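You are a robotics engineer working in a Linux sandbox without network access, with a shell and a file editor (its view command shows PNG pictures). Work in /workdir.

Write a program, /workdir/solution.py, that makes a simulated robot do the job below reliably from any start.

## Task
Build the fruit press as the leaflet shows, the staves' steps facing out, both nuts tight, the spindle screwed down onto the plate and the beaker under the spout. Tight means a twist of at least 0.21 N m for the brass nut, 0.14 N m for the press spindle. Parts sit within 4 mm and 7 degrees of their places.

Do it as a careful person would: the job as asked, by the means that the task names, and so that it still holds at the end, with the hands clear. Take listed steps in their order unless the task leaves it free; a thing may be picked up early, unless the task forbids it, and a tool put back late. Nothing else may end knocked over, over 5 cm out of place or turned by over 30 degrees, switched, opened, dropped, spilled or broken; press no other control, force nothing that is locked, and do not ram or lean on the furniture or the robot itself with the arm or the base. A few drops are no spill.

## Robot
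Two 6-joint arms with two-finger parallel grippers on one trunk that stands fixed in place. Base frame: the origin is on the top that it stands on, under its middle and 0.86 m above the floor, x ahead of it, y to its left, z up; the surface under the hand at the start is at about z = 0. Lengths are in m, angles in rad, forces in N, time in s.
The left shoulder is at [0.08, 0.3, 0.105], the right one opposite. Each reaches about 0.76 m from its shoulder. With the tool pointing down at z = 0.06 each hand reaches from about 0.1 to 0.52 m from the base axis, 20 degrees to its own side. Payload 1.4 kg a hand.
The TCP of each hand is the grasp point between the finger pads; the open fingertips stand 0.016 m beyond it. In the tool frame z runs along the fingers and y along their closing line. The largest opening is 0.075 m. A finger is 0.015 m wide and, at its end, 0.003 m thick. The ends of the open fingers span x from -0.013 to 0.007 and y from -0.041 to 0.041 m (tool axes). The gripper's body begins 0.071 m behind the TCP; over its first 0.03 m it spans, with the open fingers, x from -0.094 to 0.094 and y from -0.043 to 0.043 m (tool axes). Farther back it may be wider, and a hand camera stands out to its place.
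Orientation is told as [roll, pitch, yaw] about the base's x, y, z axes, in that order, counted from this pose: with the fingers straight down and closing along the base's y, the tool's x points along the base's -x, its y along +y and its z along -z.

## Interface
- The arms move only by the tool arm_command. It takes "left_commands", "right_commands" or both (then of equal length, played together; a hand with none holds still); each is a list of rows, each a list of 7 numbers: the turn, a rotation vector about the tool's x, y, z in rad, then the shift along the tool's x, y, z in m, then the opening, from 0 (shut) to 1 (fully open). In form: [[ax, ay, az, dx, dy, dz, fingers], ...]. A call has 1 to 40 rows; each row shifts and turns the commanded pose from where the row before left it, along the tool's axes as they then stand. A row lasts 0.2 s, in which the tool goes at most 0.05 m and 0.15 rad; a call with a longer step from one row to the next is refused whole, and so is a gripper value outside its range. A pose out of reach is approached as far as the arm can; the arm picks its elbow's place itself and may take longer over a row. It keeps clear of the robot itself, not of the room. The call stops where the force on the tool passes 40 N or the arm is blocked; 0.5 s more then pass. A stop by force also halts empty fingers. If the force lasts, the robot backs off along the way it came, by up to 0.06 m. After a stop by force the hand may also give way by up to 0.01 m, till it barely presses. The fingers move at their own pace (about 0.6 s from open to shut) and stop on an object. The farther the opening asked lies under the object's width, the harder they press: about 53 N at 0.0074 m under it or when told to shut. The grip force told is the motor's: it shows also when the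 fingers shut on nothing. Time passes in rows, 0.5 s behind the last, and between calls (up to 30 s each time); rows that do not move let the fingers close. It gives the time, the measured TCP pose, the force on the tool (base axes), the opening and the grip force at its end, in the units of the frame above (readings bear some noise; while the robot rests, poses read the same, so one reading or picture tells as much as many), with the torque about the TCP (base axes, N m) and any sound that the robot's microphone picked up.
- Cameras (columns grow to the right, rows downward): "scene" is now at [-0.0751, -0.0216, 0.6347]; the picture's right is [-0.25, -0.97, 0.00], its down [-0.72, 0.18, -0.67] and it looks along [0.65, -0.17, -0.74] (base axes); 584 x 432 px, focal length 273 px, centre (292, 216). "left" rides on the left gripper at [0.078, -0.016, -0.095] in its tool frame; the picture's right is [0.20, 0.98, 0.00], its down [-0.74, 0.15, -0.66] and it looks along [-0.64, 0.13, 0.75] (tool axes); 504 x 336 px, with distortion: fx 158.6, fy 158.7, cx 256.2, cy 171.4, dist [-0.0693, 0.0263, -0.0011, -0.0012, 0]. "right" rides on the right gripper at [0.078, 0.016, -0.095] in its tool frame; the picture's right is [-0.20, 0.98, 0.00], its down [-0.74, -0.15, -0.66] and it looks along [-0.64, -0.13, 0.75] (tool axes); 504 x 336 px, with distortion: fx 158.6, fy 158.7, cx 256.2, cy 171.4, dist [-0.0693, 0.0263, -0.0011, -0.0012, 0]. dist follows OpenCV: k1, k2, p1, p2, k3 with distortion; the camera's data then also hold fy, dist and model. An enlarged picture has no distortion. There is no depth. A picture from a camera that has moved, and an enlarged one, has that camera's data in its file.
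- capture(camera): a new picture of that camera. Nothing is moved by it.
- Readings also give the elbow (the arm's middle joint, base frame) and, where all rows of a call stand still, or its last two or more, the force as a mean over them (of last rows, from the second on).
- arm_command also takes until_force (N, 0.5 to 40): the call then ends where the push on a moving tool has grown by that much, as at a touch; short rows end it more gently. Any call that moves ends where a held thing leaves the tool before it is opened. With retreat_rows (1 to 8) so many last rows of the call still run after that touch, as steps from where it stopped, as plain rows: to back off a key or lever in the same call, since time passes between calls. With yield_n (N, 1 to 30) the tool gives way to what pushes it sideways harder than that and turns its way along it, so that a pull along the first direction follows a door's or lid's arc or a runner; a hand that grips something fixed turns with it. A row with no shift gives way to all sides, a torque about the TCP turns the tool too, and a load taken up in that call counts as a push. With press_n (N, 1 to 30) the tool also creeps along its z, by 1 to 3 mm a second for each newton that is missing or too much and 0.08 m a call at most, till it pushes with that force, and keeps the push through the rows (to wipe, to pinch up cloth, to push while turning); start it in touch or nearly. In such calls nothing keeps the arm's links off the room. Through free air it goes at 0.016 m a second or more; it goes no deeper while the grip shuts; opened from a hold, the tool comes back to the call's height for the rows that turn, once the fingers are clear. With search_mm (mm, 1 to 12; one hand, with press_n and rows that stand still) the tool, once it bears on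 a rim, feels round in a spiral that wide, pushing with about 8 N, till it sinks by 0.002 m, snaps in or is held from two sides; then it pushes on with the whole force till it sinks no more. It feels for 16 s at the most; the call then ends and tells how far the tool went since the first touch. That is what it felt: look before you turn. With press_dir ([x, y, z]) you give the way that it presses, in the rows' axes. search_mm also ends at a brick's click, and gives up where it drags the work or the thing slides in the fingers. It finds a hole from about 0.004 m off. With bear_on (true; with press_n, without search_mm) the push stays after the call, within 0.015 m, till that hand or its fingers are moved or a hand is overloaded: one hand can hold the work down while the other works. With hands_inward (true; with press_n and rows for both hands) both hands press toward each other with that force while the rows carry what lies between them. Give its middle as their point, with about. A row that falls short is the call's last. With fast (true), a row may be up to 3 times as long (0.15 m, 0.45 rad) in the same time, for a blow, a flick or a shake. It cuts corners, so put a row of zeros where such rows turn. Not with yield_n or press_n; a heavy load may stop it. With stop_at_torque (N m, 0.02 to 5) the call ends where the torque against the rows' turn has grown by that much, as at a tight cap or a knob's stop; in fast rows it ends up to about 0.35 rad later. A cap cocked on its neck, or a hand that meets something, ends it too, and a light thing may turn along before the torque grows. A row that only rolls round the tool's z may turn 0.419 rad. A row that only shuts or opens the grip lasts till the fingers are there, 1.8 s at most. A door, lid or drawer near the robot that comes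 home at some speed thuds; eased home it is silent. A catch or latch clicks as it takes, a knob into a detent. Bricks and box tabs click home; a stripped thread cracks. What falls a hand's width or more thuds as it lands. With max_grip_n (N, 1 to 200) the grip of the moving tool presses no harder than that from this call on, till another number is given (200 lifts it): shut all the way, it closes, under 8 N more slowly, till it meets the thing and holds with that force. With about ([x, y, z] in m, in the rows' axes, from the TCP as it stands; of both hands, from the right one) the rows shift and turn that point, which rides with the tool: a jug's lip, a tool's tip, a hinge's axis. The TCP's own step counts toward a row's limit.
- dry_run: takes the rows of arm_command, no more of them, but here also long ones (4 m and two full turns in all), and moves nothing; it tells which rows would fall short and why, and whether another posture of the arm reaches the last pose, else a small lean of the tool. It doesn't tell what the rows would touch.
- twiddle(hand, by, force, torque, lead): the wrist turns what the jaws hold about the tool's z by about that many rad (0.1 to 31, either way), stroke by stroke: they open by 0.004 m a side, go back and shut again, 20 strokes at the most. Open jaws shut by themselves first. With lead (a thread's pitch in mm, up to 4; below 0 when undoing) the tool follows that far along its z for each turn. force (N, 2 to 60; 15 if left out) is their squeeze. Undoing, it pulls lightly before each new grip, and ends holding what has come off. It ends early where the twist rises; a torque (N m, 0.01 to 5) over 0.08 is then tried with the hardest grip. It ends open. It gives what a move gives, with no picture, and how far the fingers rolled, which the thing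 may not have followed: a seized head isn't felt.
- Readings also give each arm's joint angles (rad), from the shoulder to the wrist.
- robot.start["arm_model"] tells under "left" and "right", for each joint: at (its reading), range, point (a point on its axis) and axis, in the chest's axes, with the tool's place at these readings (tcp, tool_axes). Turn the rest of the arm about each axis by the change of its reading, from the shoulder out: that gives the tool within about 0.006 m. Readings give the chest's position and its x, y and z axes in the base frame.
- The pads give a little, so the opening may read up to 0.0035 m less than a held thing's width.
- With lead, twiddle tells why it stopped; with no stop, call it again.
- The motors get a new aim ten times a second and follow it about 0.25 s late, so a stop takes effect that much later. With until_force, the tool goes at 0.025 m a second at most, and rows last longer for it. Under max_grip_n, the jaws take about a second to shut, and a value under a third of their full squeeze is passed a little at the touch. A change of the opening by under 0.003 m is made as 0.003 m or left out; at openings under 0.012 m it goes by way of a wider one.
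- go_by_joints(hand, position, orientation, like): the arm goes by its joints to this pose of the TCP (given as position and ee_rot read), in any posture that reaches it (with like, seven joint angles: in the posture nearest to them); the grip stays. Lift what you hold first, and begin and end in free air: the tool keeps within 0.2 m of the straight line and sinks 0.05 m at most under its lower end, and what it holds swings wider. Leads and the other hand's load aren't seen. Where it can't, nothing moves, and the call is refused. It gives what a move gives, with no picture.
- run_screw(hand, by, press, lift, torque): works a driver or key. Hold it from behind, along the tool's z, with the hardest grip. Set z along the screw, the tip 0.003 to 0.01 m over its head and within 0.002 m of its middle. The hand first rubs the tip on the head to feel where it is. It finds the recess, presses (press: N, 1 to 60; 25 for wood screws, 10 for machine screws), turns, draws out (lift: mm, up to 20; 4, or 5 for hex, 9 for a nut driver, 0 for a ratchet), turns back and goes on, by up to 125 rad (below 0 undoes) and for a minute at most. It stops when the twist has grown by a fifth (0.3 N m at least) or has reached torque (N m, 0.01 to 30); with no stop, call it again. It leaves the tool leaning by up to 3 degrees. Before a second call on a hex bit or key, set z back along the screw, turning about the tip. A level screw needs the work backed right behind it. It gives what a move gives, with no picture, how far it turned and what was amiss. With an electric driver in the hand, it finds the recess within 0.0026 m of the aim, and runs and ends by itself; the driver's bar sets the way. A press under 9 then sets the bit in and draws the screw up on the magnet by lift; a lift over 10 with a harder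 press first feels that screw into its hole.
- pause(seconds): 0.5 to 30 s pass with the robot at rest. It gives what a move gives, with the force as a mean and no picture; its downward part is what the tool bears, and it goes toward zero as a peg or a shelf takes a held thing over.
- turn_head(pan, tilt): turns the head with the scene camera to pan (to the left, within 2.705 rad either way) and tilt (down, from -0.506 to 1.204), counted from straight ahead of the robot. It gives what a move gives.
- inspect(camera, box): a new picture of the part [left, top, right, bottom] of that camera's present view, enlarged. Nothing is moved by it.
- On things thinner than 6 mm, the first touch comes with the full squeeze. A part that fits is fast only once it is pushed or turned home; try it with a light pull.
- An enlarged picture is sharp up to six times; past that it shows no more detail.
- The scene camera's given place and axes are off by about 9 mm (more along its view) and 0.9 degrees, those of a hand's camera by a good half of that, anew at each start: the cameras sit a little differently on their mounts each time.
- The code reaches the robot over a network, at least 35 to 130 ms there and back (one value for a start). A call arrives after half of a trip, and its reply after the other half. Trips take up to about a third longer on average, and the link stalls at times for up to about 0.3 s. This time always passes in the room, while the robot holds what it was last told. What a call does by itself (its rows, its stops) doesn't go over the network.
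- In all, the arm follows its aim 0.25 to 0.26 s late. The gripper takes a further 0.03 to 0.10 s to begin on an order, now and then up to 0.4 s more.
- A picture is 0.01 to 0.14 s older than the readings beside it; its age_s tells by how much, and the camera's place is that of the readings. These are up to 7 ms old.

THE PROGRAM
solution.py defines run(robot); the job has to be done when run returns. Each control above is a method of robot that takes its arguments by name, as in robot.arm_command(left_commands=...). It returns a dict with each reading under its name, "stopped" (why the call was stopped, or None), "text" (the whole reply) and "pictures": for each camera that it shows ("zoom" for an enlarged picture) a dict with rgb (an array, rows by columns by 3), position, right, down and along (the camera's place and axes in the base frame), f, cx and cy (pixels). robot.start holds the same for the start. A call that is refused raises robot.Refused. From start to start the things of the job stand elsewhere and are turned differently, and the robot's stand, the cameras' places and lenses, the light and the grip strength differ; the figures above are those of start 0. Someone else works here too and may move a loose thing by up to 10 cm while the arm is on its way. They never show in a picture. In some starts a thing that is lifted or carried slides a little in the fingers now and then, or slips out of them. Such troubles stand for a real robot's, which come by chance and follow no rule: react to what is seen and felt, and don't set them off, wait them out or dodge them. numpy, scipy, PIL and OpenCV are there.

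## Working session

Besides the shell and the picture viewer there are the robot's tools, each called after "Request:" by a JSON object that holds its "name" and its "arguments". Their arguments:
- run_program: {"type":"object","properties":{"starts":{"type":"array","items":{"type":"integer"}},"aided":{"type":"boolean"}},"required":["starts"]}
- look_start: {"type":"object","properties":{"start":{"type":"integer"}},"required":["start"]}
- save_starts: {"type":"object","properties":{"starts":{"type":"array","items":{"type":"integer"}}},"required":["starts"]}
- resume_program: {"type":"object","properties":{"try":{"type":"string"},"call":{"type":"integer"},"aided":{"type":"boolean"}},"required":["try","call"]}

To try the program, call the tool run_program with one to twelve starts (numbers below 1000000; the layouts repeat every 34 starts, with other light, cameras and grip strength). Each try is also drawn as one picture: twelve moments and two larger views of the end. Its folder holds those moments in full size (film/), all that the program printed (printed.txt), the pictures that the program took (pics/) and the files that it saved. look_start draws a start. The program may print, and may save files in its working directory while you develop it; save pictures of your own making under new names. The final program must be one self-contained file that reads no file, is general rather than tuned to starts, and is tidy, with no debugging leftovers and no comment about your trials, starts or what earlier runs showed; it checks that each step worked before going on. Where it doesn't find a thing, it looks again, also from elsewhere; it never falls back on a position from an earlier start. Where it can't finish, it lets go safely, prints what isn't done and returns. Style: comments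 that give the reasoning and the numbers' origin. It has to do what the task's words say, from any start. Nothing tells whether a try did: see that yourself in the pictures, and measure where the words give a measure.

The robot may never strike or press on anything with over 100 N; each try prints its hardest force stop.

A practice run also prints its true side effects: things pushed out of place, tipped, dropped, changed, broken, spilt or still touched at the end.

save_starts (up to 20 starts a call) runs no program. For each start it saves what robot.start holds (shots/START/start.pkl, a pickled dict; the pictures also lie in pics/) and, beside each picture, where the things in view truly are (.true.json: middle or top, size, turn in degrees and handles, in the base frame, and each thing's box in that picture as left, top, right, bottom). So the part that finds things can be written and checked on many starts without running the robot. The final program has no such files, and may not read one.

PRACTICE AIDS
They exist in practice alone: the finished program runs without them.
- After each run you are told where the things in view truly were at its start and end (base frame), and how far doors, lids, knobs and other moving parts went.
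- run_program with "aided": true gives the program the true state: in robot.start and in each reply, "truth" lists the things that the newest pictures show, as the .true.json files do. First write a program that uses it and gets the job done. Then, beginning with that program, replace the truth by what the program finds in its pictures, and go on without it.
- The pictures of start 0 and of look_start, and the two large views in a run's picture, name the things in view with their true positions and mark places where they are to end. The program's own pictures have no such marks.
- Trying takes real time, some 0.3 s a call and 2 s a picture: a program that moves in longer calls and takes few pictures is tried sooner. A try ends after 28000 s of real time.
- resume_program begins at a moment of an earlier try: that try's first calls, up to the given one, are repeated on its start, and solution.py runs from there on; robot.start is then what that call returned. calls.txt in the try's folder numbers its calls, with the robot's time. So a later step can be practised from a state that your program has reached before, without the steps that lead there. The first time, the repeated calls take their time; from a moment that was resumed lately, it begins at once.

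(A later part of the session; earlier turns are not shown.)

```bash
cd /workdir && cat src/g_motion.py src/j_hands.py
```

```text
# ---------------------------------------------------------------- moving

FULL_WIDTH = 0.075
# Leaning back, clear of the other arm and of the head's view, with the hand's camera facing the stand.
PARK = np.array([-0.1, -0.9, 2.0, 1.15, 1.2, 0.0])


def between(A, B, stride=0.048):
    """Poses on the straight way from A to B, as many as the limits on a row ask for."""
    d = gap(A, B)
    count = int(max(norm(d[:3]) / 0.148, norm(d[3:]) / stride)) + 1
    return list(nudged(A, d * np.arange(1, count + 1)[:, None] / count))


def freedom(q):
    """Distance in rad from the joints' ends and from where the arm is hard to steer: with two of
    the wrist's axes in line, with the wrist over the arm's foot, or with the elbow nearly straight."""
    lift, fore, pitch = np.moveaxis(np.cumsum(q[..., 1:4], -1), -1, 0)
    out = UPPER_ARM * np.sin(lift) + FOREARM[0] * np.cos(fore) + FOREARM[2] * np.sin(fore) + WRIST * np.sin(pitch)
    steering = np.min([1.38 - abs(q[..., 4] - np.pi / 2), (out - 0.02) / 0.2, q[..., 2] - 0.5], axis=0)
    return np.minimum(joint_room(q), np.nan_to_num(steering))


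class Motion(Bench):
    def __init__(self, robot):
        super().__init__(robot)
        self.reply = robot.start

    def ask(self, control, **arguments):
        try:
            return getattr(self.robot, control)(**arguments)
        except self.robot.Refused as refusal:
            raise Trouble("the robot refused a call: %s" % refusal)

    def take_in(self, reply):
        self.reply = reply
        for arm in self.arms.values():
            arm.read(reply)

    def other(self, arm):
        return next(a for a in self.arms.values() if a is not arm)

    @staticmethod
    def rows(arm, aims):
        """Rows that command these poses in turn, where a number sets the opening; and how they end."""
        rows, T, opening = [], arm.aim, arm.opening
        for aim in aims:
            if np.ndim(aim) == 0:
                opening, aim = float(aim), T
            for goal in between(T, aim):
                step, T = inv(T) @ goal, goal
                rows.append(np.r_[turn_of(step[:3, :3]), step[:3, 3], min(opening / FULL_WIDTH, 1)].round(9).tolist())
        return rows, T, opening

    def send(self, arm, aims, **options):
        """Where a call is stopped or falls short, the robot goes on from the measured pose."""
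        rows, aim, arm.opening = self.rows(arm, aims)
        while rows:
            self.take_in(self.ask("arm_command", **{arm.hand + "_commands": rows[:40]}, **options))
            stop, rows = self.reply["stopped"], rows[40:]
            if stop or "out of reach" in self.reply["text"]:
                arm.aim = aim = read_pose(self.reply, arm.hand)
                if stop or rows:
                    raise Stopped("the %s arm was stopped: %s" % (arm.hand, stop or "out of reach"))
        arm.aim = aim

    @staticmethod
    def paced(arm, corners):
        """Aims that go straight in joint space from corner to corner, easing in and out of each."""
        postures = []
        for a, b in zip(corners, corners[1:]):
            T = forward(arm.hand, np.linspace(a, b, 21))
            rows = [max(norm(d[:3]) / 0.135, norm(d[3:]) / 0.04, abs(b - a).max() / 20 / 0.18)
                    for d in map(gap, T, T[1:])]
            rows = np.r_[0, np.cumsum(rows)]
            pace = np.cumsum([0.4] + [1] * int(rows[-1] + 0.3) + [0.5, 0.15])
            share = np.interp(pace / pace[-1] * rows[-1], rows, np.linspace(0, 1, 21))
            postures += list(a + share[:, None] * (b - a))
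        return arm.aims_along(np.array(postures))

    def obstacles(self, arm, without=(), parked=False):
        """All that the arm must keep off. The robot swerves on its own where the hands come close,
        so the other hand is given a wide berth."""
        other = self.other(arm)
        frames = other.frames_at(PARK) if parked else other.frames
        balls = np.r_[arm_balls(frames), moved_balls(frames[6], np.array([[0, 0, -0.07, 0.1]]))] + [0, 0, 0, 0.02]
        return ([(thing.shape, thing.pose) for thing in self.fixed + self.parts
                 if thing.found and thing is not arm.held and thing not in without]
                + self.scenery() + [(ball_shape(balls), np.eye(4))])

    def room(self, arm, postures, width, obstacles, reach, laden=False):
        """For each posture the gap between the obstacles and the arm, with its load if laden."""
        frames, balls = arm.frames_at(postures), hand_balls(arm.hand, width)
        if laden and arm.held:
            balls = np.r_[balls, moved_balls(arm.held.value, arm.held.shape.skin())]
        return clearance(np.concatenate([moved_balls(frames[6], balls), arm_balls(frames)[:, 1:]], 1), obstacles, reach)

    def route(self, arm, goal, margin):
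        """Corners of a way in joint space that keeps the margin, except close to its two ends.
        The longer the search for one lasts, the less of the margin it asks for."""
        obstacles, rng, strictness = self.obstacles(arm), self.belief.rng, 1.0
        ends = np.array([arm.posture, goal])
        at_ends = self.room(arm, ends, arm.opening, obstacles, margin, True) - 1.5 * MM
        if at_ends[1] < -6 * MM:
            raise Trouble("something is in the %s arm's way" % arm.hand)

        def length(a, b):
            return norm((b - a) * [0.45, 0.4, 0.35, 0.25, 0.2, 0.1], axis=-1)

        def free(a, b):
            way = np.linspace(a, b, int(length(a, b) / 0.012) + 3)
            needed = np.minimum((at_ends + 0.15 * strictness * length(ends, way[:, None])).min(1), strictness * margin)
            if arm.held is self.sieve and (arm.frames_at(way)[6] @ arm.held.value)[:, 2, 2].min() < np.cos(35 * DEG):
                return False
            return all((self.room(arm, way[k::3], arm.opening, obstacles, margin, True) >= needed[k::3]).all()
                       for k in (1, 2, 0))

        if free(*ends):
            return list(ends)
        trees = [[[ends[0]]], [[ends[1]]]]
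        for k in range(900):
            strictness = np.interp(k, (200, 700), (1, 0.3))
            branch = trees[k % 2][rng.integers(len(trees[k % 2]))]
            corner = branch[-1] + rng.uniform(0, 0.7) ** 2 * (ends[1 - k % 2] - branch[-1])
            corner += rng.uniform(0, 0.35) * np.array([0, -0.6, -0.4, 0.1, 0, 0]) + rng.normal(size=6) * min(0.01 * k, 0.3)
            if k % 6 > 3:
                tool = arm.frames_at(branch[-1])[6] @ shift(z=-rng.uniform(0, 0.03))
                corner = arm.posture_for(shift(z=rng.uniform(0, 0.06)) @ nudged(tool, rng.normal(size=6) * spread(4, 4)))
            if freedom(corner) > 0.05 and free(branch[-1], corner):
                trees[k % 2].append(branch + [corner])
                rest = min(trees[1 - k % 2], key=lambda other: length(other[-1], corner))
                if free(corner, rest[-1]):
                    way = (branch + [corner] + rest[::-1])[::-1 if k % 2 else 1]
                    for i in range(len(way) - 2, 0, -1):
                        if free(way[i - 1], way[i + 1]):
                            del way[i]
                    return way
        raise Trouble("the %s arm finds no clear way" % arm.hand)

    def rise(self, arm):
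        """Go straight up until hand and load are clear and nothing is left between empty fingers.
        Where the wrist does not allow that, tip the hand or back away as well."""
        obstacles, best = self.obstacles(arm), (-1.0, None)
        pitch = joint_axes(arm.hand, arm.frames)[3]
        for tip, back in ((0, 0), (-3, 0), (0, 1), (-3, 1), (3, 0)):
            way = np.arange(0, 0.11, 0.01)[:, None] * np.r_[tip * pitch, UP - back * arm.pose[:3, 2]]
            tools = nudged(arm.pose, way)
            postures = arm.posture_for(tools)
            free = joint_room(arm.readings_at(postures))
            postures = postures[np.minimum.accumulate(free) >= min(0.01, free[0])]
            rooms = np.array([self.room(arm, postures, share * arm.width, obstacles, 7 * MM, True)
                              for share in ((1,) if arm.held else (1, 0.5, 0))])
            if tip or back:
                rooms = rooms[:, np.minimum.accumulate(rooms[0]) >= min(rooms[0, 0], MM)]
            room = rooms.min(0)
            if room.max() > best[0]:
                best = room.max(), tools[room.argmax()] if room.argmax() else None
            if best[0] > 4 * MM:
                break
        if best[1] is not None:
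            self.lift(arm, best[1])

    def lift(self, arm, tool):
        """Slide up to a pose. Friction swallows up to 2 cm of a command that last went down."""
        self.slide(arm, shift(z=max(-arm.lead()[5], 0)) @ tool, stride=0.012)
        if self.miss(arm, tool)[5] > 12 * MM:
            self.slide(arm, tool, gain=0.4)

    def travel(self, arm, posture, margin=0.018):
        if np.isnan(posture).any():
            raise Trouble("the %s arm is too short" % arm.hand)
        self.rise(arm)
        if abs(posture - arm.posture).max() < 0.02:
            return
        corners = self.route(arm, posture, margin)
        aims = self.paced(arm, corners)
        arm.moved_to(arm.readings_at(corners[-2]))
        self.send(arm, aims)
        if norm(self.miss(arm, arm.frames_at(posture)[6])[3:]) > 0.035:
            raise Trouble("the %s arm did not get there" % arm.hand)

    def park(self, arm):
        if abs(arm.posture - PARK).max() > 0.1:
            self.travel(arm, PARK, 0.025)

    @staticmethod
    def miss(arm, tool, point=np.eye(4)):
        """The nudge, at a point given as a pose in the tool's axes, that takes the tool to that pose."""
        return gap(arm.pose @ point, tool @ point)

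    def aimed(self, arm, tool, point=np.eye(4), gain=1.0):
        """The command that takes the tool there. It keeps the lead by which the present command
        overcomes the joints' friction, but no more than that can need, lest a push build up."""
        posture = arm.posture_for(nudged(arm.pose @ point, gain * self.miss(arm, tool, point)) @ inv(point))
        if np.isnan(posture).any():
            raise Trouble("the %s arm is too short" % arm.hand)
        readings = arm.readings_at(posture)
        # A joint that turns back first has to cross its backlash.
        readings -= arm.slack_after(3 * (readings - arm.readings)) - arm.slack
        step = gap(forward(arm.hand, arm.readings) @ point, forward(arm.hand, readings) @ point)
        return nudged(arm.eased(20 * MM) @ point, step) @ inv(point)

    def slide(self, arm, tool, point=np.eye(4), stride=0.015, gain=1.0):
        """Go straight to a nearby pose of the tool."""
        self.send(arm, between(arm.aim, self.aimed(arm, tool, point, gain), stride))

    def settle(self, arm, tool, point, tolerance):
        """Correct until the point is within tolerance of its goal, sideways. The joints stick and
        then jump, so each round makes up only a part of the miss."""
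        for _ in range(7):
            miss = self.miss(arm, tool, point)
            if norm(miss[3:5]) < tolerance and abs(miss[5]) < 1.5 * MM and norm(miss[:3]) < 1.3 * DEG:
                return
            self.slide(arm, tool, point, gain=np.array([0.5, 0.5, 0.5, 0.8, 0.8, 0.6]))

    def sink(self, arm, step, point, stride, swing=0.0):
        """Command a step down, then circle up to swing wide; gives by how much the point stayed behind.
        The joints give way with about 0.35 N a mm, which keeps the push light."""
        goal = step @ arm.pose
        aim = self.aimed(arm, goal, point)
        circling = [shift(*polar(swing * k / 18, 60 * k)) @ aim for k in (*range(7, 19), 0)]
        self.send(arm, between(arm.aim, aim, stride) + (circling if swing else []))
        behind = -self.miss(arm, goal, point)[5]
        if behind > 4 * MM:
            self.send(arm, [shift(z=(arm.pose - goal)[2, 3] - MM) @ aim])
        return behind


# ---------------------------------------------------------------- picking and placing

# Going down, the loaded joints keep sliding, so nearly the whole sideways miss can be made up.
STEER = np.array([0.5, 0.5, 0.5, 0.9, 0.9, 1.0])
ABOVE = 18 * MM


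class Hands(Planner):
    def grasp(self, arm, thing, grip):
        def tool(height):
            return shift(z=height) @ thing.pose @ grip.tool

        self.park(self.other(arm))
        self.rise(arm)
        arm.opening = grip.width + SPARE
        self.travel(arm, arm.posture_for(tool(HOVER)))
        self.unsettle(thing, 0.3)
        self.watch([thing], thing.corners(), ["scene", arm.hand])
        for height in (HOVER, 0.015, 0.007) if norm(self.miss(arm, tool(0))[3:5]) > 5 * MM else (0.015, 0.007):
            self.slide(arm, tool(height), PINCH, gain=STEER)
        self.watch([thing], thing.corners(), [arm.hand])
        self.slide(arm, tool(0.5 * MM), PINCH, gain=STEER)
        self.settle(arm, tool(0), PINCH, 1.2 * MM)
        self.shut(arm, thing, grip.width)
        thing.down, arm.held = -thing.pose[2, :3], thing
        # The pads centre and square the part; along them it stays where it was.
        slip = gap(PINCH, inv(arm.pose) @ tool(0) @ PINCH) * [0, 1, 0, 1, 0, 1]
        thing.put(arm, nudged(PINCH, slip) @ inv(grip.tool @ PINCH), spread(0.8, 0.4))

    def pick(self, arm, thing, grip):
        self.grasp(arm, thing, grip)
        lifted = shift(z=HOVER) @ arm.pose
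        self.lift(arm, lifted)
        if self.miss(arm, lifted)[5] > HOVER - 5 * MM:
            self.let_go(arm, None, SPARE)
            raise Trouble("the %s does not come up" % thing.name)
        self.check_hold(arm)

    def shut(self, arm, thing, width, force=200):
        """A light grip may halt early, at the first finger's touch."""
        self.send(arm, [0.0], max_grip_n=force)
        if not -6 * MM < arm.width - width < (3.5 if force > 50 else 9) * MM or arm.width < 0.8 * MM:
            self.lost.append(thing)
            raise Trouble("the fingers missed the %s" % thing.name)

    def check_hold(self, arm):
        thing = arm.held
        if arm.width < 0.8 * MM:
            raise Trouble("the %s has slipped out" % thing.name)
        self.unsettle(thing, 1)
        self.watch([thing], thing.corners(), ["scene", arm.hand])

    def let_go(self, arm, parent, spare):
        thing = arm.held
        thing.hand_to(parent)
        arm.held = None
        self.unsettle(thing, 0.7)
        self.send(arm, [arm.eased(8 * MM), arm.width + spare + MM])
        arm.strain(2)
        self.rise(arm)

    def regain(self, arm):
        """Find a part again that has swung round between the pads; False if it does not show."""
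        thing, pinch = arm.held, arm.pose @ PINCH
        self.attend(self.other(arm), pinch[:3, 3], 0.2)
        views = self.views_of(cloud(pinch[:3, 3], 1.5 * thing.shape.radius()), [thing])
        swings = pinch @ rot_y(np.arange(-96, 97, 12) * DEG) @ inv(PINCH) @ thing.value
        shows = bool(views) and self.best_fit(thing, views, [(T, spread(5, 5)) for T in swings]) > SEEN
        thing.found = True
        thing.hand_to(arm)
        self.park(self.other(arm))
        return shows

    def set_down(self, arm, place, seen=True):
        thing = arm.held
        self.travel(arm, arm.posture_for(place[0] @ inv(thing.value)))
        if seen:
            self.check_hold(arm)
        for height in (0.016, 0.009, 0.004):
            self.slide(arm, shift(z=height) @ place[-1] @ inv(thing.value), thing.value, gain=STEER)
        self.settle(arm, shift(z=0.004) @ place[-1] @ inv(thing.value), thing.value, 3 * MM)
        behind = 0.0
        for _ in range(10):
            behind += self.sink(arm, shift(z=-3 * MM), PINCH, 2 * MM)
            if behind > 3.5 * MM:
                break
        self.let_go(arm, None, SPARE)
        self.watch([thing], thing.corners(), ["scene", arm.hand])

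    def watch_joint(self, arm, point, slip):
        """Place the held thing and the stand exactly, around the point where they are to meet."""
        thing = arm.held
        if arm.width < 0.8 * MM:
            raise Trouble("the %s has slipped out" % thing.name)
        self.unsettle(thing, slip)
        self.watch([self.stand, thing], np.r_[thing.corners(), cloud((thing.pose @ point)[:3, 3] - 0.01 * UP, 0.022)])

    def line_up(self, arm, tool, point, tolerance, attempt):
        """Bring the point of the held thing just over its opening; tool(h) has it h above the mouth.
        Later attempts bring the other hand's camera close and, should the pictures mislead, try to each side."""
        thing, aside = arm.held, shift(*polar((0.6 + 0.3 * attempt) * MM * (attempt > 1), 137 * attempt))
        for h in (11 * MM, 6.5 * MM):
            self.slide(arm, aside @ tool(h), thing.value @ point, gain=STEER)
        if attempt % 3 == 1:
            self.attend(self.other(arm), (thing.pose @ point)[:3, 3], 0.18, other=arm.camera)
        self.watch_joint(arm, point, 0.2)
        self.slide(arm, aside @ tool(3 * MM), thing.value @ point, gain=STEER)
        self.settle(arm, aside @ tool(2.5 * MM), thing.value @ point, tolerance)

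    def insert(self, arm, path, point, depth, tolerance):
        """Put a point of the held thing that deep into its opening. path(h) is the thing's pose in
        the stand's axes while the point is h above the opening's mouth."""
        thing = arm.held

        def tool(h):
            return self.stand.pose @ path(h) @ inv(thing.value)

        def height():
            return -self.miss(arm, tool(0), thing.value @ point)[5]

        def left():
            # Once the fingers are down, pushing on would only lever the part's far side up.
            return min(depth + height(), -self.miss(arm, tool(-depth), PINCH)[5])

        def astray():
            return self.miss(arm, tool(height()), thing.value @ point)[3:5]

        def down(by, stride, swing=0.0):
            back = shift(*0.6 * astray() * (height() < caught))
            return self.sink(arm, back @ tool(height() - by) @ inv(tool(height())), thing.value @ point, stride, swing)

        caught, attempt, jams = -min(3 * MM, 0.6 * depth), 0, 0
        for _ in range(10):
            if height() > caught:
                self.line_up(arm, tool, point, tolerance, attempt)
                down(height() + min(depth, 6 * MM), 2 * MM)
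                attempt += 1
            if height() > caught:
                down(min(depth + height() + MM, 8 * MM), 4 * MM, 6 * MM)
            behind = 0.0
            for _ in range(7):
                if height() > caught or left() < 0.5 * MM:
                    break
                behind = down(min(left() + 3 * MM, 0.016), 4 * MM, 5 * MM * (behind > 4.5 * MM))
            arm.strain(3)
            self.unsettle(self.stand, 0.15)
            self.watch_joint(arm, point, 0.6)
            jams += height() < caught
            if height() < caught and (left() < 1.8 * MM or jams > 2):
                # The staves give way sideways, so what is between or round them has to be centred.
                for _ in range(3):
                    if norm(astray()) > tolerance + 0.5 * MM:
                        self.slide(arm, shift(*astray(), MM) @ arm.pose)
                return
        raise Trouble("the %s does not go in" % thing.name)
```

```bash
cd /workdir && cat src/h_eyes.py src/i_plan.py
```

```text
# ---------------------------------------------------------------- looking

# A hand this high clears any part that lies about unseen.
OVER_ALL = 0.13


def cloud(centre, radius):
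    """Points spread through a cube."""
    return centre + radius * np.array(list(itertools.product((-1, 0, 1), repeat=3)))


class Eyes(Motion):
    def __init__(self, robot):
        super().__init__(robot)
        self.lost, self.seats = [], {}

    def picture(self, name, box):
        picture = self.ask("inspect", camera=name, box=[int(v) for v in box])["pictures"]["zoom"]
        if name in self.arms:
            arm = self.arms[name]
            arm.moved_to(inverse(name, camera_pose(picture) @ inv(arm.mount)))
        return View(picture, self.cameras[name])

    def box_around(self, name, points, things, framed=True):
        """The part of a camera's picture that holds the points; None where it sees few of them."""
        lens, camera = self.robot.start["pictures"][name], self.cameras[name].pose
        size = np.array(lens["rgb"].shape[1::-1])
        points = np.r_[points, (points + points.mean(0)) / 2]
        local = apply(inv(camera), points)
        flat = local[:, :2] / np.maximum(local[:, 2:], 0.001)
        k1, k2 = lens.get("dist", (0, 0))[:2]
        r2 = (flat ** 2).sum(1, keepdims=True)
        uv = flat * (1 + k1 * r2 + k2 * r2 ** 2) * lens["f"] + [lens["cx"], lens["cy"]]
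        seen = (r2[:, 0] < 3.5) & ((uv > 0) & (uv < size)).all(1) & self.in_sight(points, [camera[:3, 3]], things)[0]
        if seen.mean() < 0.2:
            return None
        low, high = uv[r2[:, 0] < 5].min(0).clip(0, size), uv[r2[:, 0] < 5].max(0).clip(0, size)
        half = size / 2 * np.clip(((high - low + 6) / size).max(), 1 / 6, 1)
        middle = np.clip((low + high) / 2, half, size - half)
        return np.rint(np.r_[middle - half, middle + half] if framed else np.r_[low, high])

    def views_of(self, points, things, names=None):
        boxes = {name: self.box_around(name, points, things) for name in names or self.cameras}
        return [self.picture(name, box) for name, box in boxes.items() if box is not None]

    def unsettle(self, thing, times):
        """Allow for a thing's having been pushed or rolled a little, or having slid between the fingers."""
        if isinstance(thing.parent, Arm):
            pinch = thing.parent.pose @ PINCH
            thing.loosen(times * spread((0.6, 2.5, 0.6), (1.5, 0.3, 1.5)), pinch[:3, :3], pinch[:3, 3])
        else:
            thing.loosen(times * (level(1, 3) if thing in self.fixed else spread((1, 1, 2), (2.5, 2.5, 1))))
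        if thing is self.spindle and not thing.parent:
            thing.loosen(times * spread((0, 0, 6), 0), thing.pose[:3, :3])

    def shows(self, thing, views, fits, trust=0.5):
        """How well it fits; the less of it is in view, the more that is taken on trust.
        A loose nut's outline is so vague that it would fit the grain of the bench, too."""
        support, length = fits.get(thing, (0, 0))
        if length and thing in self.nuts and not thing.parent:
            support *= likeness(thing, views)
        return (support * length + trust * 20) / (length + 20)

    def trace(self, views, thing):
        """Lay a thing's outline roughly onto the views, farther afield if need be; gives how well it fits."""
        before, best = self.belief.saved(), (-1.0, None)
        for times in (0, 1, 3):
            self.unsettle(thing, times)
            for arm in self.arms.values():
                arm.strain(min(3 * times, 4))
            support = self.shows(thing, views, self.belief.fit(views, [thing], 0.05), 0.5 - times / 6) - 0.035 * np.sqrt(times)
            if support > best[0] and (times < 3 or self.has_room(thing)):
                best = support, self.belief.saved()
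            self.belief.restore(before)
            if best[0] > WELL_SEEN:
                break
        self.belief.restore(best[1])
        return best[0]

    def confirm(self, views, wanted, others=()):
        """Fit the things to the views. Gives those of the wanted that are not where they should be;
        if there are any, nothing is learnt."""
        before = self.belief.saved()
        missing = [thing for thing in wanted if self.trace(views, thing) < SEEN]
        if missing:
            self.belief.restore(before)
        else:
            self.belief.fit(views, [*wanted, *others])
        return missing

    def watch(self, wanted, points, names=None):
        """Look closely at the points, to place the wanted things and their neighbours exactly."""
        middle = points.mean(0)
        others = [thing for thing in self.belief.frames if isinstance(thing, Thing) and thing.found
                  and thing not in wanted and thing.roughness < 2
                  and norm(thing.corners().mean(0) - middle) < thing.shape.radius() + 0.05]
        missing = self.confirm(self.views_of(points, wanted, names), wanted, others)
        if missing:
            wider = np.concatenate([points] + [thing.corners() for thing in missing])
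            missing = self.confirm(self.views_of(middle + 1.3 * (wider - middle), wanted), wanted, others)
        if missing:
            self.lost += missing
            raise Trouble("the %s is not where it should be" % missing[0].name)

    def lookouts(self, arm, point, near, far, margin, slant=1.0):
        """Clear postures in which the hand's camera sees the point beyond its fingertips."""
        rng, count = self.belief.rng, 2500
        heading, roll = rng.uniform(-np.pi, np.pi, (2, count))
        eyes = (shift(*point) @ rot_z(heading) @ rot_y(rng.uniform(0.1, slant, count)) @ FINGERS_DOWN @ rot_z(roll)
                @ pose(place=-UP * rng.uniform(near, far, (count, 1))) @ rot_y(rng.uniform(0.2, 0.35, count)))
        tools = eyes @ shift(*-arm.mount[:3, 3])
        postures = arm.posture_for(tools[tools[:, 2, 3] > OVER_ALL])
        postures = postures[(freedom(postures) > 0.12) & (postures[:, 1] > PARK[1]) & (abs(postures[:, 0]) < 1.4)][:80]
        if not len(postures):
            return postures
        return postures[self.room(arm, postures, arm.width, self.obstacles(arm), margin, True) >= margin]

    def attend(self, arm, point, near=0.15, slant=1.45, other=None):
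        """Bring an idle hand's camera to where it sees the point from another side than the other
        camera does, which is the head's unless given. False where there is no room for that."""
        postures = self.lookouts(arm, point, near, near + 0.12, 0.04, slant)
        if len(postures):
            eyes = (arm.frames_at(postures)[6] @ arm.mount)[:, :3, 3]
            around = [thing for thing in self.parts if norm(thing.corners().mean(0) - point) < 0.01]
            seen = self.in_sight(cloud(point, 0.015), eyes, [arm, *arm.fingers.values(), *around]).mean(1)
            across = norm(np.cross(unit(eyes - point), unit((other or self.head).pose[:3, 3] - point)), axis=1)
            effort = norm(eyes - point, axis=1) * (3 + norm(postures - arm.posture, axis=1))
            self.travel(arm, postures[(seen ** 2 * (across + 0.1) / np.sqrt(effort)).argmax()], 0.03)
        return len(postures) > 0

    def survey(self):
        """Raise both arms out of the head's view and find the stand, the mats and the larger parts."""
        for arm in self.arms.values():
            raised = np.array([arm.posture[0], -0.2, 1.7, 1.2, np.pi / 2, 0])
            self.send(arm, self.paced(arm, [arm.posture, raised, PARK]))
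        for pan, tilt in ((0.0, 0.95), (0.15, 0.85), (-0.15, 1.05)):
            self.take_in(self.ask("turn_head", pan=pan, tilt=tilt))
            picture = self.ask("capture", camera="scene")["pictures"]["scene"]
            told = camera_pose(picture)
            self.head.put(None, told, spread(1.2, (8, 8, 14)), told[:3, :3])
            if self.find_stand(View(picture, self.head)):
                break
        else:
            raise Trouble("the stand is not to be seen")
        views = self.sweep("scene", self.work_area())
        self.find_mats(views)
        for part in (self.sieve, self.plate, self.beaker):
            self.search(part, views, self.work_area())

    def work_area(self):
        return apply(self.stand.pose, cloud((-0.1, 0, 0.04), np.array([0.27, 0.47, 0.04])))

    def sweep(self, name, points):
        """Enlarged pictures that cover the points, overlapping by about the size of a part."""
        box = self.box_around(name, points, self.belief.frames, False)
        if box is None:
            return []
        size = np.array(self.robot.start["pictures"][name]["rgb"].shape[1::-1])
        tile, overlap = (size // 4, 34) if name == "scene" else (size // 3, 45)
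        counts = np.ceil((box[2:] - box[:2] - tile).clip(0) / (tile - overlap)).astype(int) + 1
        places = [(np.arange(n) - (n - 1) / 2) for n in counts]
        corners = (box[:2] + box[2:] - tile) / 2 + np.array(list(itertools.product(*places))) * (tile - overlap)
        return [self.picture(name, np.r_[corner, corner + tile]) for corner in corners.clip(0, size - tile)]

    def calibrate(self, arm):
        """Learn the errors of the arm and its camera by looking at the stand from unlike postures."""
        ring = apply(self.stand.pose, cloud((0, 0, RING_TOP * MM), np.array([0.08, 0.08, 0.03])))
        nearby = [part for part in self.parts if part.found and part.roughness == 1
                  and (inv(self.stand.pose) @ part.pose)[1, 3] * SIDE[arm.hand] > 0]
        visited, good = [PARK], 0
        self.park(self.other(arm))
        for _ in range(12):
            margin = 0.035 if good > 1 else 0.07
            postures = self.lookouts(arm, ring.mean(0), 0.2, 0.36, margin)
            if not len(postures):
                continue
            novelty = cdist(postures * [2, 2, 2, 1.5, 1.5, 0.8], np.array(visited) * [2, 2, 2, 1.5, 1.5, 0.8])
            visited.append(postures[(novelty.min(1) - 0.35 * novelty[:, -1]).argmax()])
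            arm.opening = (0.02, 0.05)[good % 2]
            self.travel(arm, visited[-1], margin)
            if not self.confirm(self.views_of(cloud(ring.mean(0), 0.09) if good < 2 else ring, self.belief.frames,
                                              [arm.hand]), [self.stand]):
                good += 1
                if good < 6:
                    things, points = nearby, np.concatenate([part.corners() for part in nearby])
                else:
                    things, points = list(arm.fingers.values()), cloud(arm.pose[:3, 3], 0.03)
                self.confirm(self.views_of(points, things, [arm.hand]), [], things)
                if good == 7:
                    return
        raise Trouble("the %s hand's camera does not make out the stand" % arm.hand)

    def review(self, wanted, hints=()):
        """See that what is loose still lies where it did, and find again what does not."""
        known = [thing for thing in [self.stand, *self.parts]
                 if thing.found and thing not in self.seats and not isinstance(thing.parent, Arm)]
        views = self.views_of(np.concatenate([thing.corners() for thing in known]), self.belief.frames, ["scene"])
        before = self.belief.saved()
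        fits = self.belief.fit(views, known)
        self.belief.restore(before)
        missing = self.lost + wanted[:not any(thing.found for thing in wanted)]
        for thing in known:
            if thing not in missing and self.shows(thing, views, fits) < SEEN:
                closer = self.views_of(cloud(thing.corners().mean(0), thing.shape.radius()), [thing], ["scene"])
                missing += self.confirm(closer, [thing])
        if missing:
            self.find(list(dict.fromkeys(missing)), hints)
        self.lost = []
        if not any(thing.found for thing in wanted):
            raise Trouble("the %s is nowhere to be seen" % wanted[0].name)

    def nearest_arm(self, point):
        return min((arm for arm in self.arms.values() if not arm.held), key=lambda arm: norm(shoulder(arm.hand) - point))

    def find(self, things, hints=(), looks=25):
        """Look for the things where they last were, then with the head's camera and then, place by
        place, with the hands' cameras. What is part of the press moves with the stand."""
        for arm in self.arms.values():
            self.park(arm)
        if self.stand in things and self.confirm(self.views_of(self.stand.corners(), self.belief.frames), [self.stand]):
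            if not self.find_stand(View(self.ask("capture", camera="scene")["pictures"]["scene"], self.head)):
                raise Trouble("the stand is not to be seen")
            self.watch([self.stand], self.stand.corners())
        last = {thing: (thing if thing.pose[:3, 3].any() else self.mats[thing is not self.beaker]).corners().mean(0)
                for thing in things if thing in self.parts and thing not in self.seats}
        for thing in last:
            thing.found = thing.found and self.examine(thing, [thing.pose])
        holder = [self.mats[1].pose @ shift(HOLDER[0] * MM, HOLDER[1] * MM, MAT_TOP * MM) @ rot_z(a * DEG)
                  for a in (0, 20, 40)]
        hints = {thing: [*hints, *holder * (thing is self.spindle)] for thing in last}
        stops = list(apply(self.mats[0].pose, np.mgrid[-0.21:0.04:3j, -0.72:0.18:8j, 0.02:1].reshape(3, -1).T))
        area, name = self.work_area(), "scene"
        for _ in range(looks):
            views = self.sweep(name, area) if not all(thing.found for thing in last) else []
            for thing in [t for t in last if not t.found and views and self.search(t, views, area, hints[t]) > SEEN]:
                thing.found = self.examine(thing, hints[thing])
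            missing = [place for thing, place in last.items() if not thing.found]
            if not missing or not stops:
                return
            stop = stops.pop(cdist(stops, missing).min(1).argmin())
            arm = self.nearest_arm(stop)
            self.park(self.other(arm))
            self.attend(arm, stop, 0.22, 0.7)
            area, name = cloud(stop, np.array([0.09, 0.09, 0.01])), arm.hand

    def examine(self, thing, hints):
        """Make sure of a find, and of the way it lies, by looking at it closely from two sides."""
        point, radius = thing.corners().mean(0), thing.shape.radius()
        arm = self.nearest_arm(point)
        self.park(self.other(arm))
        self.attend(arm, point, 0.2, 0.7)
        views = self.views_of(cloud(point, radius), [thing], ["scene", arm.hand])
        if not views or self.search(thing, views, cloud(point, 0.025), hints) < (SEEN if thing.roughness > 1 else 0.45):
            return False
        self.attend(arm, point, 0.2, 1.0, arm.camera)
        return not self.confirm(self.views_of(thing.corners(), [thing], [arm.hand]), [thing])


# ---------------------------------------------------------------- choosing how to carry a part

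# A grip is the tool's pose in the part's axes, the part's width there and a liking from 0 to 1.
# A place is the list of poses that a part passes on its way in: the first in free air, the last at rest.
Grip = collections.namedtuple("Grip", "tool width liking")
Move = collections.namedtuple("Move", "score arm grip place home")
# The fingers come in by so much wider than the part, and from so high; they leave with less to spare.
SPARE, HOVER, RELEASE = 15 * MM, 25 * MM, 8 * MM


def grips(point, headings, tilts, best_tilt, width, liking=1.0):
    """Grips at a point (mm). The fingers lean from straight down toward a heading (degrees), and
    close across it. The hand's camera hangs under them, or rides on top where the tilt is negative."""
    return [Grip(shift(*np.multiply(point, MM)) @ rot_z(heading * DEG) @ rot_y(-tilt * DEG) @ FINGERS_DOWN @ inv(PINCH),
                 width * MM, liking / (1 + ((tilt - best_tilt) / 50) ** 2)) for heading in headings for tilt in tilts]


# The wrist cannot point straight down at the press's height, so all grips are tilted.
GRIPS = {
    "stave": (grips((3, 0, 73), (90, -90), [*range(-30, 65, 5), -90, -60, -45, 80, 100, 120], 28, 8.7)
              + grips((2, 0, 72), (0, 180), range(-30, 61, 10), 30, 23.8, 0.5)
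              + grips((-3, 0, 50), (0,), range(40, 141, 10), 60, 23.8, 0.3)
              + grips((3, 0, 50), (180,), range(40, 141, 10), 60, 23.8, 0.3)
              + grips((-3, 0, 50), (180,), range(-120, -29, 15), -45, 23.8, 0.3)
              + grips((3, 0, 50), (0,), range(-120, -29, 15), -45, 23.8, 0.3)),
    "hoop": grips((0, 69, 8), (90, -90), range(-40, 56, 5), 25, 7.6),
    "sieve": grips((0, 39.9, 76), (0, 180), range(10, 81, 10), 35, 3.4),
    "plate": grips((0, 0, 28), (0,), range(10, 81, 5), 30, 22),
    "beam": ([grip for y, liking in ((0, 1.0), (14, 0.9), (28, 0.8), (50, 0.5))
              for grip in grips((0, y, 9), (90, -90), range(10, 66, 5), 40, 28.4, liking)]
             + grips((0, 0, 26.5), range(0, 180, 15), range(30, 51, 5), 35, 24.2, 0.4)),
    "nut": (grips((0, 0, 12), (0,), range(10, 101, 5), 40, 28.2)
            + grips((0, 0, 4), (0,), [*range(-150, -40, 15), 120, 135, 150], 0, 28.2)),
    "spindle": grips((0, 0, 83), range(0, 60, 15), range(-120, 121, 10), 60, 50),
    "beaker": grips((0, 0, 32), (0,), range(0, 61, 10), 30, 54) + grips((0, 25.4, 35), (0, 180), range(0, 51, 10), 25, 3.2, 0.6),
}


def from_above(T, height=HOVER):
    return np.stack([shift(z=height) @ T, T], -3)


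class Planner(Eyes):
    def ease(self, arm, thing, places, table, spare):
        """For each place, each of the thing's alike turns and each grip of the table: from 0, where
        the arm cannot do it, to the grip's liking, where joints and fingers have room to spare."""
        tools = np.moveaxis(places[:, :, None, None] @ thing.alike[:, None] @ np.array([g.tool for g in table]), 1, 3)
        postures = arm.posture_for(tools)
        widths, likings = np.array([grip[1:] for grip in table]).T
        score, obstacles = np.zeros(tools.shape[:3]), self.obstacles(arm, [thing], True)
        for width in set(widths):
            ok = (freedom(postures).min(-1) > 0) & (widths == width)
            if ok.any():
                free = freedom(arm.readings_at(postures[ok])).min(-1)
                room = np.concatenate([self.room(arm, some, width + spare, obstacles, 4 * MM) for some in np.array_split(
                    postures[ok].reshape(-1, 6), 1 + ok.sum() // 200)]).reshape(len(free), -1).min(-1)
                score[ok] = (1 - np.exp((0.04 - free).clip(None, 0) / 0.12)) * np.sqrt(room.clip(0) / (4 * MM))
                # Reaching far across is disliked, and so is a posture that has failed before.
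                first = postures[ok][:, 0]
                score[ok] *= (1 - 0.4 * (first[:, 0] - 0.7).clip(0)) * 0.2 ** (cdist(first, arm.barred) < 0.25).sum(1)
        return score * likings

    def holds(self, thing):
        """For each arm the grips by which it has the thing or could take it, liked as they are easy."""
        if isinstance(thing.parent, Arm):
            return {thing.parent: [Grip(inv(thing.value), thing.parent.width, 1.0)]}
        table, holds = GRIPS[thing.name], {}
        lift = 2 * HOVER if thing is self.spindle and lean_of(thing.pose) < 0.5 else HOVER
        for arm in self.arms.values():
            ease = self.ease(arm, thing, from_above(thing.pose, lift)[None], table, SPARE)[0].T
            holds[arm] = [Grip(thing.alike[e.argmax()] @ grip.tool, grip.width, e.max())
                          for grip, e in zip(table, ease) if e.any()]
        return holds

    def best_move(self, thing, holds, places, worth=None):
        """The easiest move to one of the places; those with a worth are stops on the way."""
        best = Move(0.0, None, None, None, False)
        for arm, table in holds.items():
            if table and len(places):
                score = self.ease(arm, thing, places, table, RELEASE if worth is None else SPARE)
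                score *= 1 if worth is None else worth[:, None, None]
                p, a, g = np.unravel_index(score.argmax(), score.shape)
                if score.max() > best.score:
                    best = Move(score.max(), arm, table[g], places[p] @ thing.alike[a], worth is None)
        return best

    def spots(self, thing):
        """Free, flat places where the thing can be set down, upright or the way it last lay.
        A nut that lay upside down is righted by way of its side."""
        rng, height_at, count = self.belief.rng, self.heights(), 2500
        downs = [down for down, _ in RESTS[thing.name]]
        lay = thing.down if isinstance(thing.parent, Arm) else -thing.pose[2, :3]
        last = np.argmax([(thing.alike[:, :3, :3] @ down @ lay).max() for down in downs])
        skin, obstacles = thing.shape.skin()[::4], self.obstacles(self.arms["left"], [thing])[:-1]
        spots = []
        for down in downs[:last + 1] if thing.round else {downs[0], downs[last]}:
            lying = resting(down) @ shift(*-thing.shape.middle())
            corners = np.concatenate([apply(lying, solid.corners) for solid in thing.shape.solids])
            footprint = np.mgrid[-1:1:9j, -1:1:9j, 0:1].reshape(3, -1).T * (abs(corners).max(0) + 8 * MM)
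            floors = pose(place=rng.uniform((0.14, -0.42, 0), (0.46, 0.42, 0), (count, 3))) @ rot_z(rng.uniform(0, 7, count))
            ground = height_at(footprint @ np.swapaxes(floors[:, :3, :3], 1, 2) + floors[:, None, :3, 3])
            floors[:, 2, 3] = ground[:, 0] - corners[:, 2].min()
            poses = floors[(np.ptp(ground, axis=1) < MM) & (ground[:, 0] < (BOARD_TOP + 1) * MM)][:500] @ lying
            clear = clearance(moved_balls(shift(z=0.02) @ poses, skin), obstacles, 0.012) >= 0.012 if len(poses) else []
            spots += list(poses[clear][:max(240 // len(thing.alike), 25)])
        return from_above(np.reshape(spots, (-1, 4, 4)))

    def onward(self, thing, spots, places):
        """For each spot, how easily the thing then goes on to one of the places."""
        worth = np.zeros(len(spots))
        for arm in self.arms.values() if len(spots) and len(places) else ():
            ease = self.ease(arm, thing, places, GRIPS[thing.name], RELEASE).max((0, 1))
            table = [GRIPS[thing.name][i]._replace(liking=ease[i]) for i in np.argsort(-ease)[:12] if ease[i] > 0]
            if table:
                worth = np.maximum(worth, self.ease(arm, thing, spots, table, SPARE).max((1, 2)))
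        return worth

    def plan(self, things, places):
        """Which of the things to move next, and how: straight to one of the places or, where that is
        awkward, to a spot from which another grip or the other arm does better."""
        holds = {thing: self.holds(thing) for thing in things}
        moves = {thing: self.best_move(thing, holds[thing], places) for thing in things}
        chosen = max(things, key=lambda thing: moves[thing].score)
        if moves[chosen].score > 0.2:
            return chosen, moves[chosen]
        # The detour is spent on the one that is least likely to go straight anywhere else.
        likings = {thing: [grip.liking for table in holds[thing].values() for grip in table] for thing in things}
        thing = max(things, key=lambda thing: (min(max(likings[thing], default=0), 0.25), -sum(likings[thing])))
        spots = self.spots(thing)
        for _ in range(2):
            worth = self.onward(thing, spots, places)
            relay = self.best_move(thing, holds[thing], spots[worth > 0], worth[worth > 0])
            if moves[chosen].score > 0.3 * relay.score:
                return chosen, moves[chosen]
            if relay.score > 0:
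                return thing, relay
            places = spots[worth > 0.3 * worth.max(initial=0)][:40]
        if not thing.parent:
            self.lost.append(thing)
        raise Trouble("no grip takes the %s to its place" % thing.name)
```

```bash
cd /workdir && grep -n "MARK sieve" /tmp/mock/log.txt; awk '/MARK sieve/{f=1} f' /tmp/mock/log.txt | cut -c1-170 | head -30; cat tools/mock.py | head -70; cat tools/off.py
```

```text
692:705 566/80/79 MARK sieve [373, 229]
705 566/80/79 MARK sieve [373, 229]
707 566/86/85 TROUBLE no grip takes the plate to its place
709 569/86/85   l travel<park 11  at [-146.1  104.7  249.9] lead [ 0.  0.  0.  0. -0.  0.] F [-0.3, -0.6, -0.3] M [0.03, 0.04, 0.03] w 11.4 0.1  
710 574/86/85   r travel<attend 23  at [-129.5 -216.2  118.4] lead [ 0. -0. -0. -0. -0. -0.] F [0.6, -0.4, 0.3] M [0.02, -0.02, -0.01] w 16.7 0.1  
712 574/87/86 SEARCH plate 2 0.24 [171.  -46.6  44.6] lean 128
712 574/93/92 TROUBLE no grip takes the plate to its place
714 579/94/92   r travel<park 23  at [ -54.7 -389.5  255.9] lead [ 0. -0. -0. -0. -0. -0.] F [0.6, -0.4, 0.3] M [0.02, -0.02, -0.01] w 16.7 0.1  
715 584/94/92   r travel<attend 22  at [-126.1 -215.6  124.7] lead [ 0. -0. -0. -0. -0. -0.] F [0.6, -0.4, 0.3] M [0.02, -0.02, -0.01] w 16.7 0.1  
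717 584/94/93 SEARCH plate 2 0.30 [171.  -46.6  44.6] lean 128
717 584/101/100 TROUBLE no grip takes the plate to its place
719 589/101/100   r travel<park 22  at [ -53.9 -391.5  255.4] lead [ 0. -0. -0. -0. -0. -0.] F [0.6, -0.4, 0.3] M [0.02, -0.02, -0.01] w 16.7 0.1  
720 592/102/100   r travel<attend 16  at [ -93.9 -197.   132.9] lead [ 0. -0. -0. -0. -0. -0.] F [0.6, -0.4, 0.3] M [0.02, -0.02, -0.01] w 16.7 0.1  
722 592/102/101 SEARCH plate 2 0.32 [171.  -46.6  44.6] lean 128
722 592/108/107 TROUBLE no grip takes the plate to its place
724 596/109/107   r travel<park 16  at [ -51.7 -391.5  251.5] lead [ 0. -0. -0. -0. -0. -0.] F [0.6, -0.4, 0.3] M [0.02, -0.02, -0.01] w 16.7 0.1  
725 599/109/107   r travel<attend 13  at [-104.6 -217.3  132.5] lead [ 0. -0. -0. -0. -0. -0.] F [0.6, -0.4, 0.3] M [0.02, -0.02, -0.01] w 16.7 0.1  
727 599/110/108 SEARCH plate 2 0.33 [171.  -46.6  44.6] lean 128
727 599/117/115 TROUBLE no grip takes the plate to its place
729 602/117/115   r travel<park 13  at [ -54.9 -389.6  249.9] lead [ 0. -0. -0. -0. -0. -0.] F [0.6, -0.4, 0.3] M [0.02, -0.02, -0.01] w 16.7 0.1  
730 607/117/115   r travel<attend 22  at [-127.9 -209.6  144.4] lead [-0. -0. -0. -0. -0. -0.] F [0.6, -0.4, 0.3] M [0.02, -0.02, -0.01] w 16.7 0.1  
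732 607/118/116 SEARCH plate 2 0.27 [171.  -46.6  44.6] lean 128
732 607/124/122 TROUBLE no grip takes the plate to its place
733 612/124/122   r travel<park 22  at [ -52.6 -389.3  252. ] lead [-0. -0. -0. -0. -0. -0.] F [0.6, -0.4, 0.3] M [0.02, -0.02, -0.01] w 16.7 0.1  
734 612/124/122 MARK end [373, 229]
"""Runs solution.py against a crude stand-in to catch plain errors (pictures are blank; fits are faked)."""
import sys,os,pickle,types,numpy as np,time
os.makedirs('/tmp/mock',exist_ok=True);os.chdir('/tmp/mock');os.system('rm -f /tmp/mock/*')
S={};exec(compile(open('/workdir/solution.py').read(),'/workdir/solution.py','exec'),S);globals().update({k:v for k,v in S.items() if k[:2]!='__'})
k=int(sys.argv[1])
sys.path.insert(0,'/workdir/tools');import t1
B,V,d=t1.survey(k,False);wide=t1.pic([f for f in sorted(t1.glob.glob(d+'/pics/*.png')) if '/000_' not in f][0])
class R:
    class Refused(Exception): pass
    def __init__(s):
        s.start=pickle.load(open(f'/workdir/shots/{k}/start.pkl','rb'));s.T={h:read_pose(s.start,h) for h in SIDE};s.w={h:.075 for h in SIDE};s.t=0
    def reply(s):
        r=dict(s.start,text='',time=s.t,pictures={})
        for h,T in s.T.items():
            q=inverse(h,T);r.update({h+'_position':T[:3,3],h+'_ee_rot':Rotation.from_matrix((T@FINGERS_DOWN)[:3,:3]).as_euler('xyz'),h+'_joint angles':np.insert(q,2,0),h+'_width':s.w[h],h+'_mean force':[0,0,0]})
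        return r
    def arm_command(s,**o):
        for h in SIDE:
            rows=o.get(h+'_commands',[]);assert len(rows)<=40
            for r in rows:
                assert norm(r[:3])<=.15 and norm(r[3:6])<=.05 and 0<=r[6]<=1,r
                s.T[h]=s.T[h]@pose(turn(r[:3]),r[3:6]);s.w[h]=r[6]*.075 or s.least;s.t+=.2
                if joint_room(inverse(h,s.T[h]))<0: print('LIMIT',inverse(h,s.T[h]))
        s.t+=.5;return s.reply()
    def pause(s,**o): return s.reply()
    turn_head=dry_run=pause
    def capture(s,**o): return dict(pictures=dict(scene=wide))
    def inspect(s,camera,box):
        if camera=='scene': p=wide
        else:
            p=dict(s.start['pictures'][camera]);C=s.T[camera]@inv(read_pose(s.start,camera))@camera_pose(p);p.update(position=C[:3,3],right=C[:3,0],down=C[:3,1],along=C[:3,2])
        H,W=p['rgb'].shape[:2];assert 0<=box[0]<box[2]<=W and 0<=box[1]<box[3]<=H,box;z=W/(box[2]-box[0]);im=np.zeros((H,W,3),'f4')
        p=dict(p,f=p['f']*z,cx=(p['cx']-box[0])*z,cy=(p['cy']-box[1])*z)
        if camera=='scene':
            u,v=np.meshgrid(np.arange(W),np.arange(H));X=np.stack([(u-p['cx']+.5)/p['f'],(v-p['cy']+.5)/p['f'],0*u+1],-1)
            for w in V: im=np.where(w.holds(X,1)[...,None],sample(w.smooth,w.pixels(X)),im)
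        return dict(pictures=dict(zoom=dict(p,rgb=im)))
S['Eyes'].confirm=lambda *a,**k:[]
_ex=S['Eyes'].examine
def ex(j,t,h):
    T=t.pose;_ex(j,t,h);t.put(None,T,spread(0,0));return True
S['Eyes'].examine=ex
S['Job'].sits=lambda j,t,seat:t.found and norm((inv(j.stand.pose@seat)@t.pose)[:3,3])<.035
def shut(j,arm,thing,width,force=0):
    j.robot._r.least=width-.001;j.send(arm,[0.0])
S['Hands'].shut=shut
_t=S['Screws'].tighten
S['Screws'].tighten=lambda j,a,t,s:(_t(j,a,t,.1),True)[1]
_s=S['Screws'].start_thread
def st(j,a,g):
    try: _s(j,a,g)
    except Trouble as e: assert 'catch' in str(e),e
    j.settle(a,j.stand.pose@shift(z=THREADS[a.held.name].length-.003)@g@inv(a.held.value),PINCH,.001)
S['Screws'].start_thread=st
t0=time.time();S['_run'](S['_Robot'](R()));print(time.time()-t0)
import sys,glob,json,pickle,time,types
for f in sorted(glob.glob('/workdir/src/[a-z]_*.py')): exec(compile(open(f).read(),f,'exec'))
np.set_printoptions(precision=1,suppress=True,linewidth=200)
def pic(f): return dict({k:np.array(v) for k,v in json.load(open(f[:-3]+'json')).items()},rgb=cv2.imread(f)[...,::-1])
def start(k): return types.SimpleNamespace(start=pickle.load(open(f'/workdir/shots/{k}/start.pkl','rb')))
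def truth(k): return [t for c in('scene','left','right') for t in json.load(open(f'/workdir/shots/{k}/pics/000_{c}.true.json'))['things']]
def draw(B,v,s=1,gain=1.2,things=None):
    im=cv2.resize(cv2.convertScaleAbs(v.rgb[...,::-1],alpha=gain),None,fx=s,fy=s,interpolation=cv2.INTER_CUBIC)
    for o,_,t in B.belief.sights([v],things or [t for t in B.fixed+B.parts if t.found],0):
        for u in (o.uv+.5)*s-.5: cv2.circle(im,tuple(np.rint(u*8).astype(int)),6,(0,0,255),-1,cv2.LINE_AA,3)
    return im
def tile(ims,cols,out='/workdir/v/a.png'):
    h=max(i.shape[0] for i in ims);w=max(i.shape[1] for i in ims);M=np.zeros((h*((len(ims)+cols-1)//cols),w*cols,3),np.uint8)
    for k,i in enumerate(ims): M[k//cols*h:k//cols*h+i.shape[0],k%cols*w:k%cols*w+i.shape[1]]=i
    cv2.imwrite(out,M)
def rect(V,F,lim,s,grid=10):
    x,y=np.meshgrid(np.arange(lim[0],lim[1],1/s),np.arange(lim[3],lim[2],-1/s));o=0
    for v in V:
        X=apply(inv(v.camera.pose)@F,np.stack([x,y,0*x],-1)*MM);uv=v.pixels(X).astype('f4');o=np.where(v.holds(X,1)[...,None],cv2.remap(v.rgb,uv[...,0],uv[...,1],cv2.INTER_CUBIC),o)
    o=o[...,::-1].clip(0,255).astype('u1');g=o.copy()
    for a in range(-1000,1000,grid):
        c=(255,255,0) if a%(5*grid) else (0,0,255);u,w=int((a-lim[0])*s),int((lim[3]-a)*s);cv2.line(g,(u,0),(u,9999),c);cv2.line(g,(0,w),(9999,w),c)
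        if a%(grid*(1 if grid*s>=30 else 5))==0:
            for im in(o,g): cv2.putText(im,str(a),(u-8,10),0,.33,(0,255,255));cv2.putText(im,str(a),(0,w+3),0,.33,(0,255,255))
    return cv2.addWeighted(o,.75,g,.25,0)
_d=open('/workdir/tools/dev.py').read();exec(_d[_d.index('def state_of'):_d.index('def mark')])
U=np.array([1/DEG]*3+[1e3]*3)
def job(d): return globals().get('Job',Eyes)(types.SimpleNamespace(start=pickle.load(open(d+'/start.pkl','rb'))))
def look(j,d,n):
    s=pickle.load(open(d+'/look_%04d.pkl'%n,'rb'));set_state(j,s);F=j.belief.frames
    return [View(pic(pics(d)[c]),j.cameras[name]) for c,name in s['views']],[F[i] for i in s['wanted']],[F[i] for i in s['others']]
def looks(d): return [int(f[-8:-4]) for f in sorted(glob.glob(d+'/look_*.pkl'))]
@functools.lru_cache(50)
def pics(d):
    C=[int(l.split()[0]) for l in open(d+'/calls.txt') if 'inspect' in l or 'capture' in l]
    F=sorted([f for f in glob.glob(d+'/pics/*.png') if '/000_' not in f],key=lambda f:int(f.split('/')[-1].split('_')[0]))
    return dict(zip(C[::-1],F[::-1]))
```

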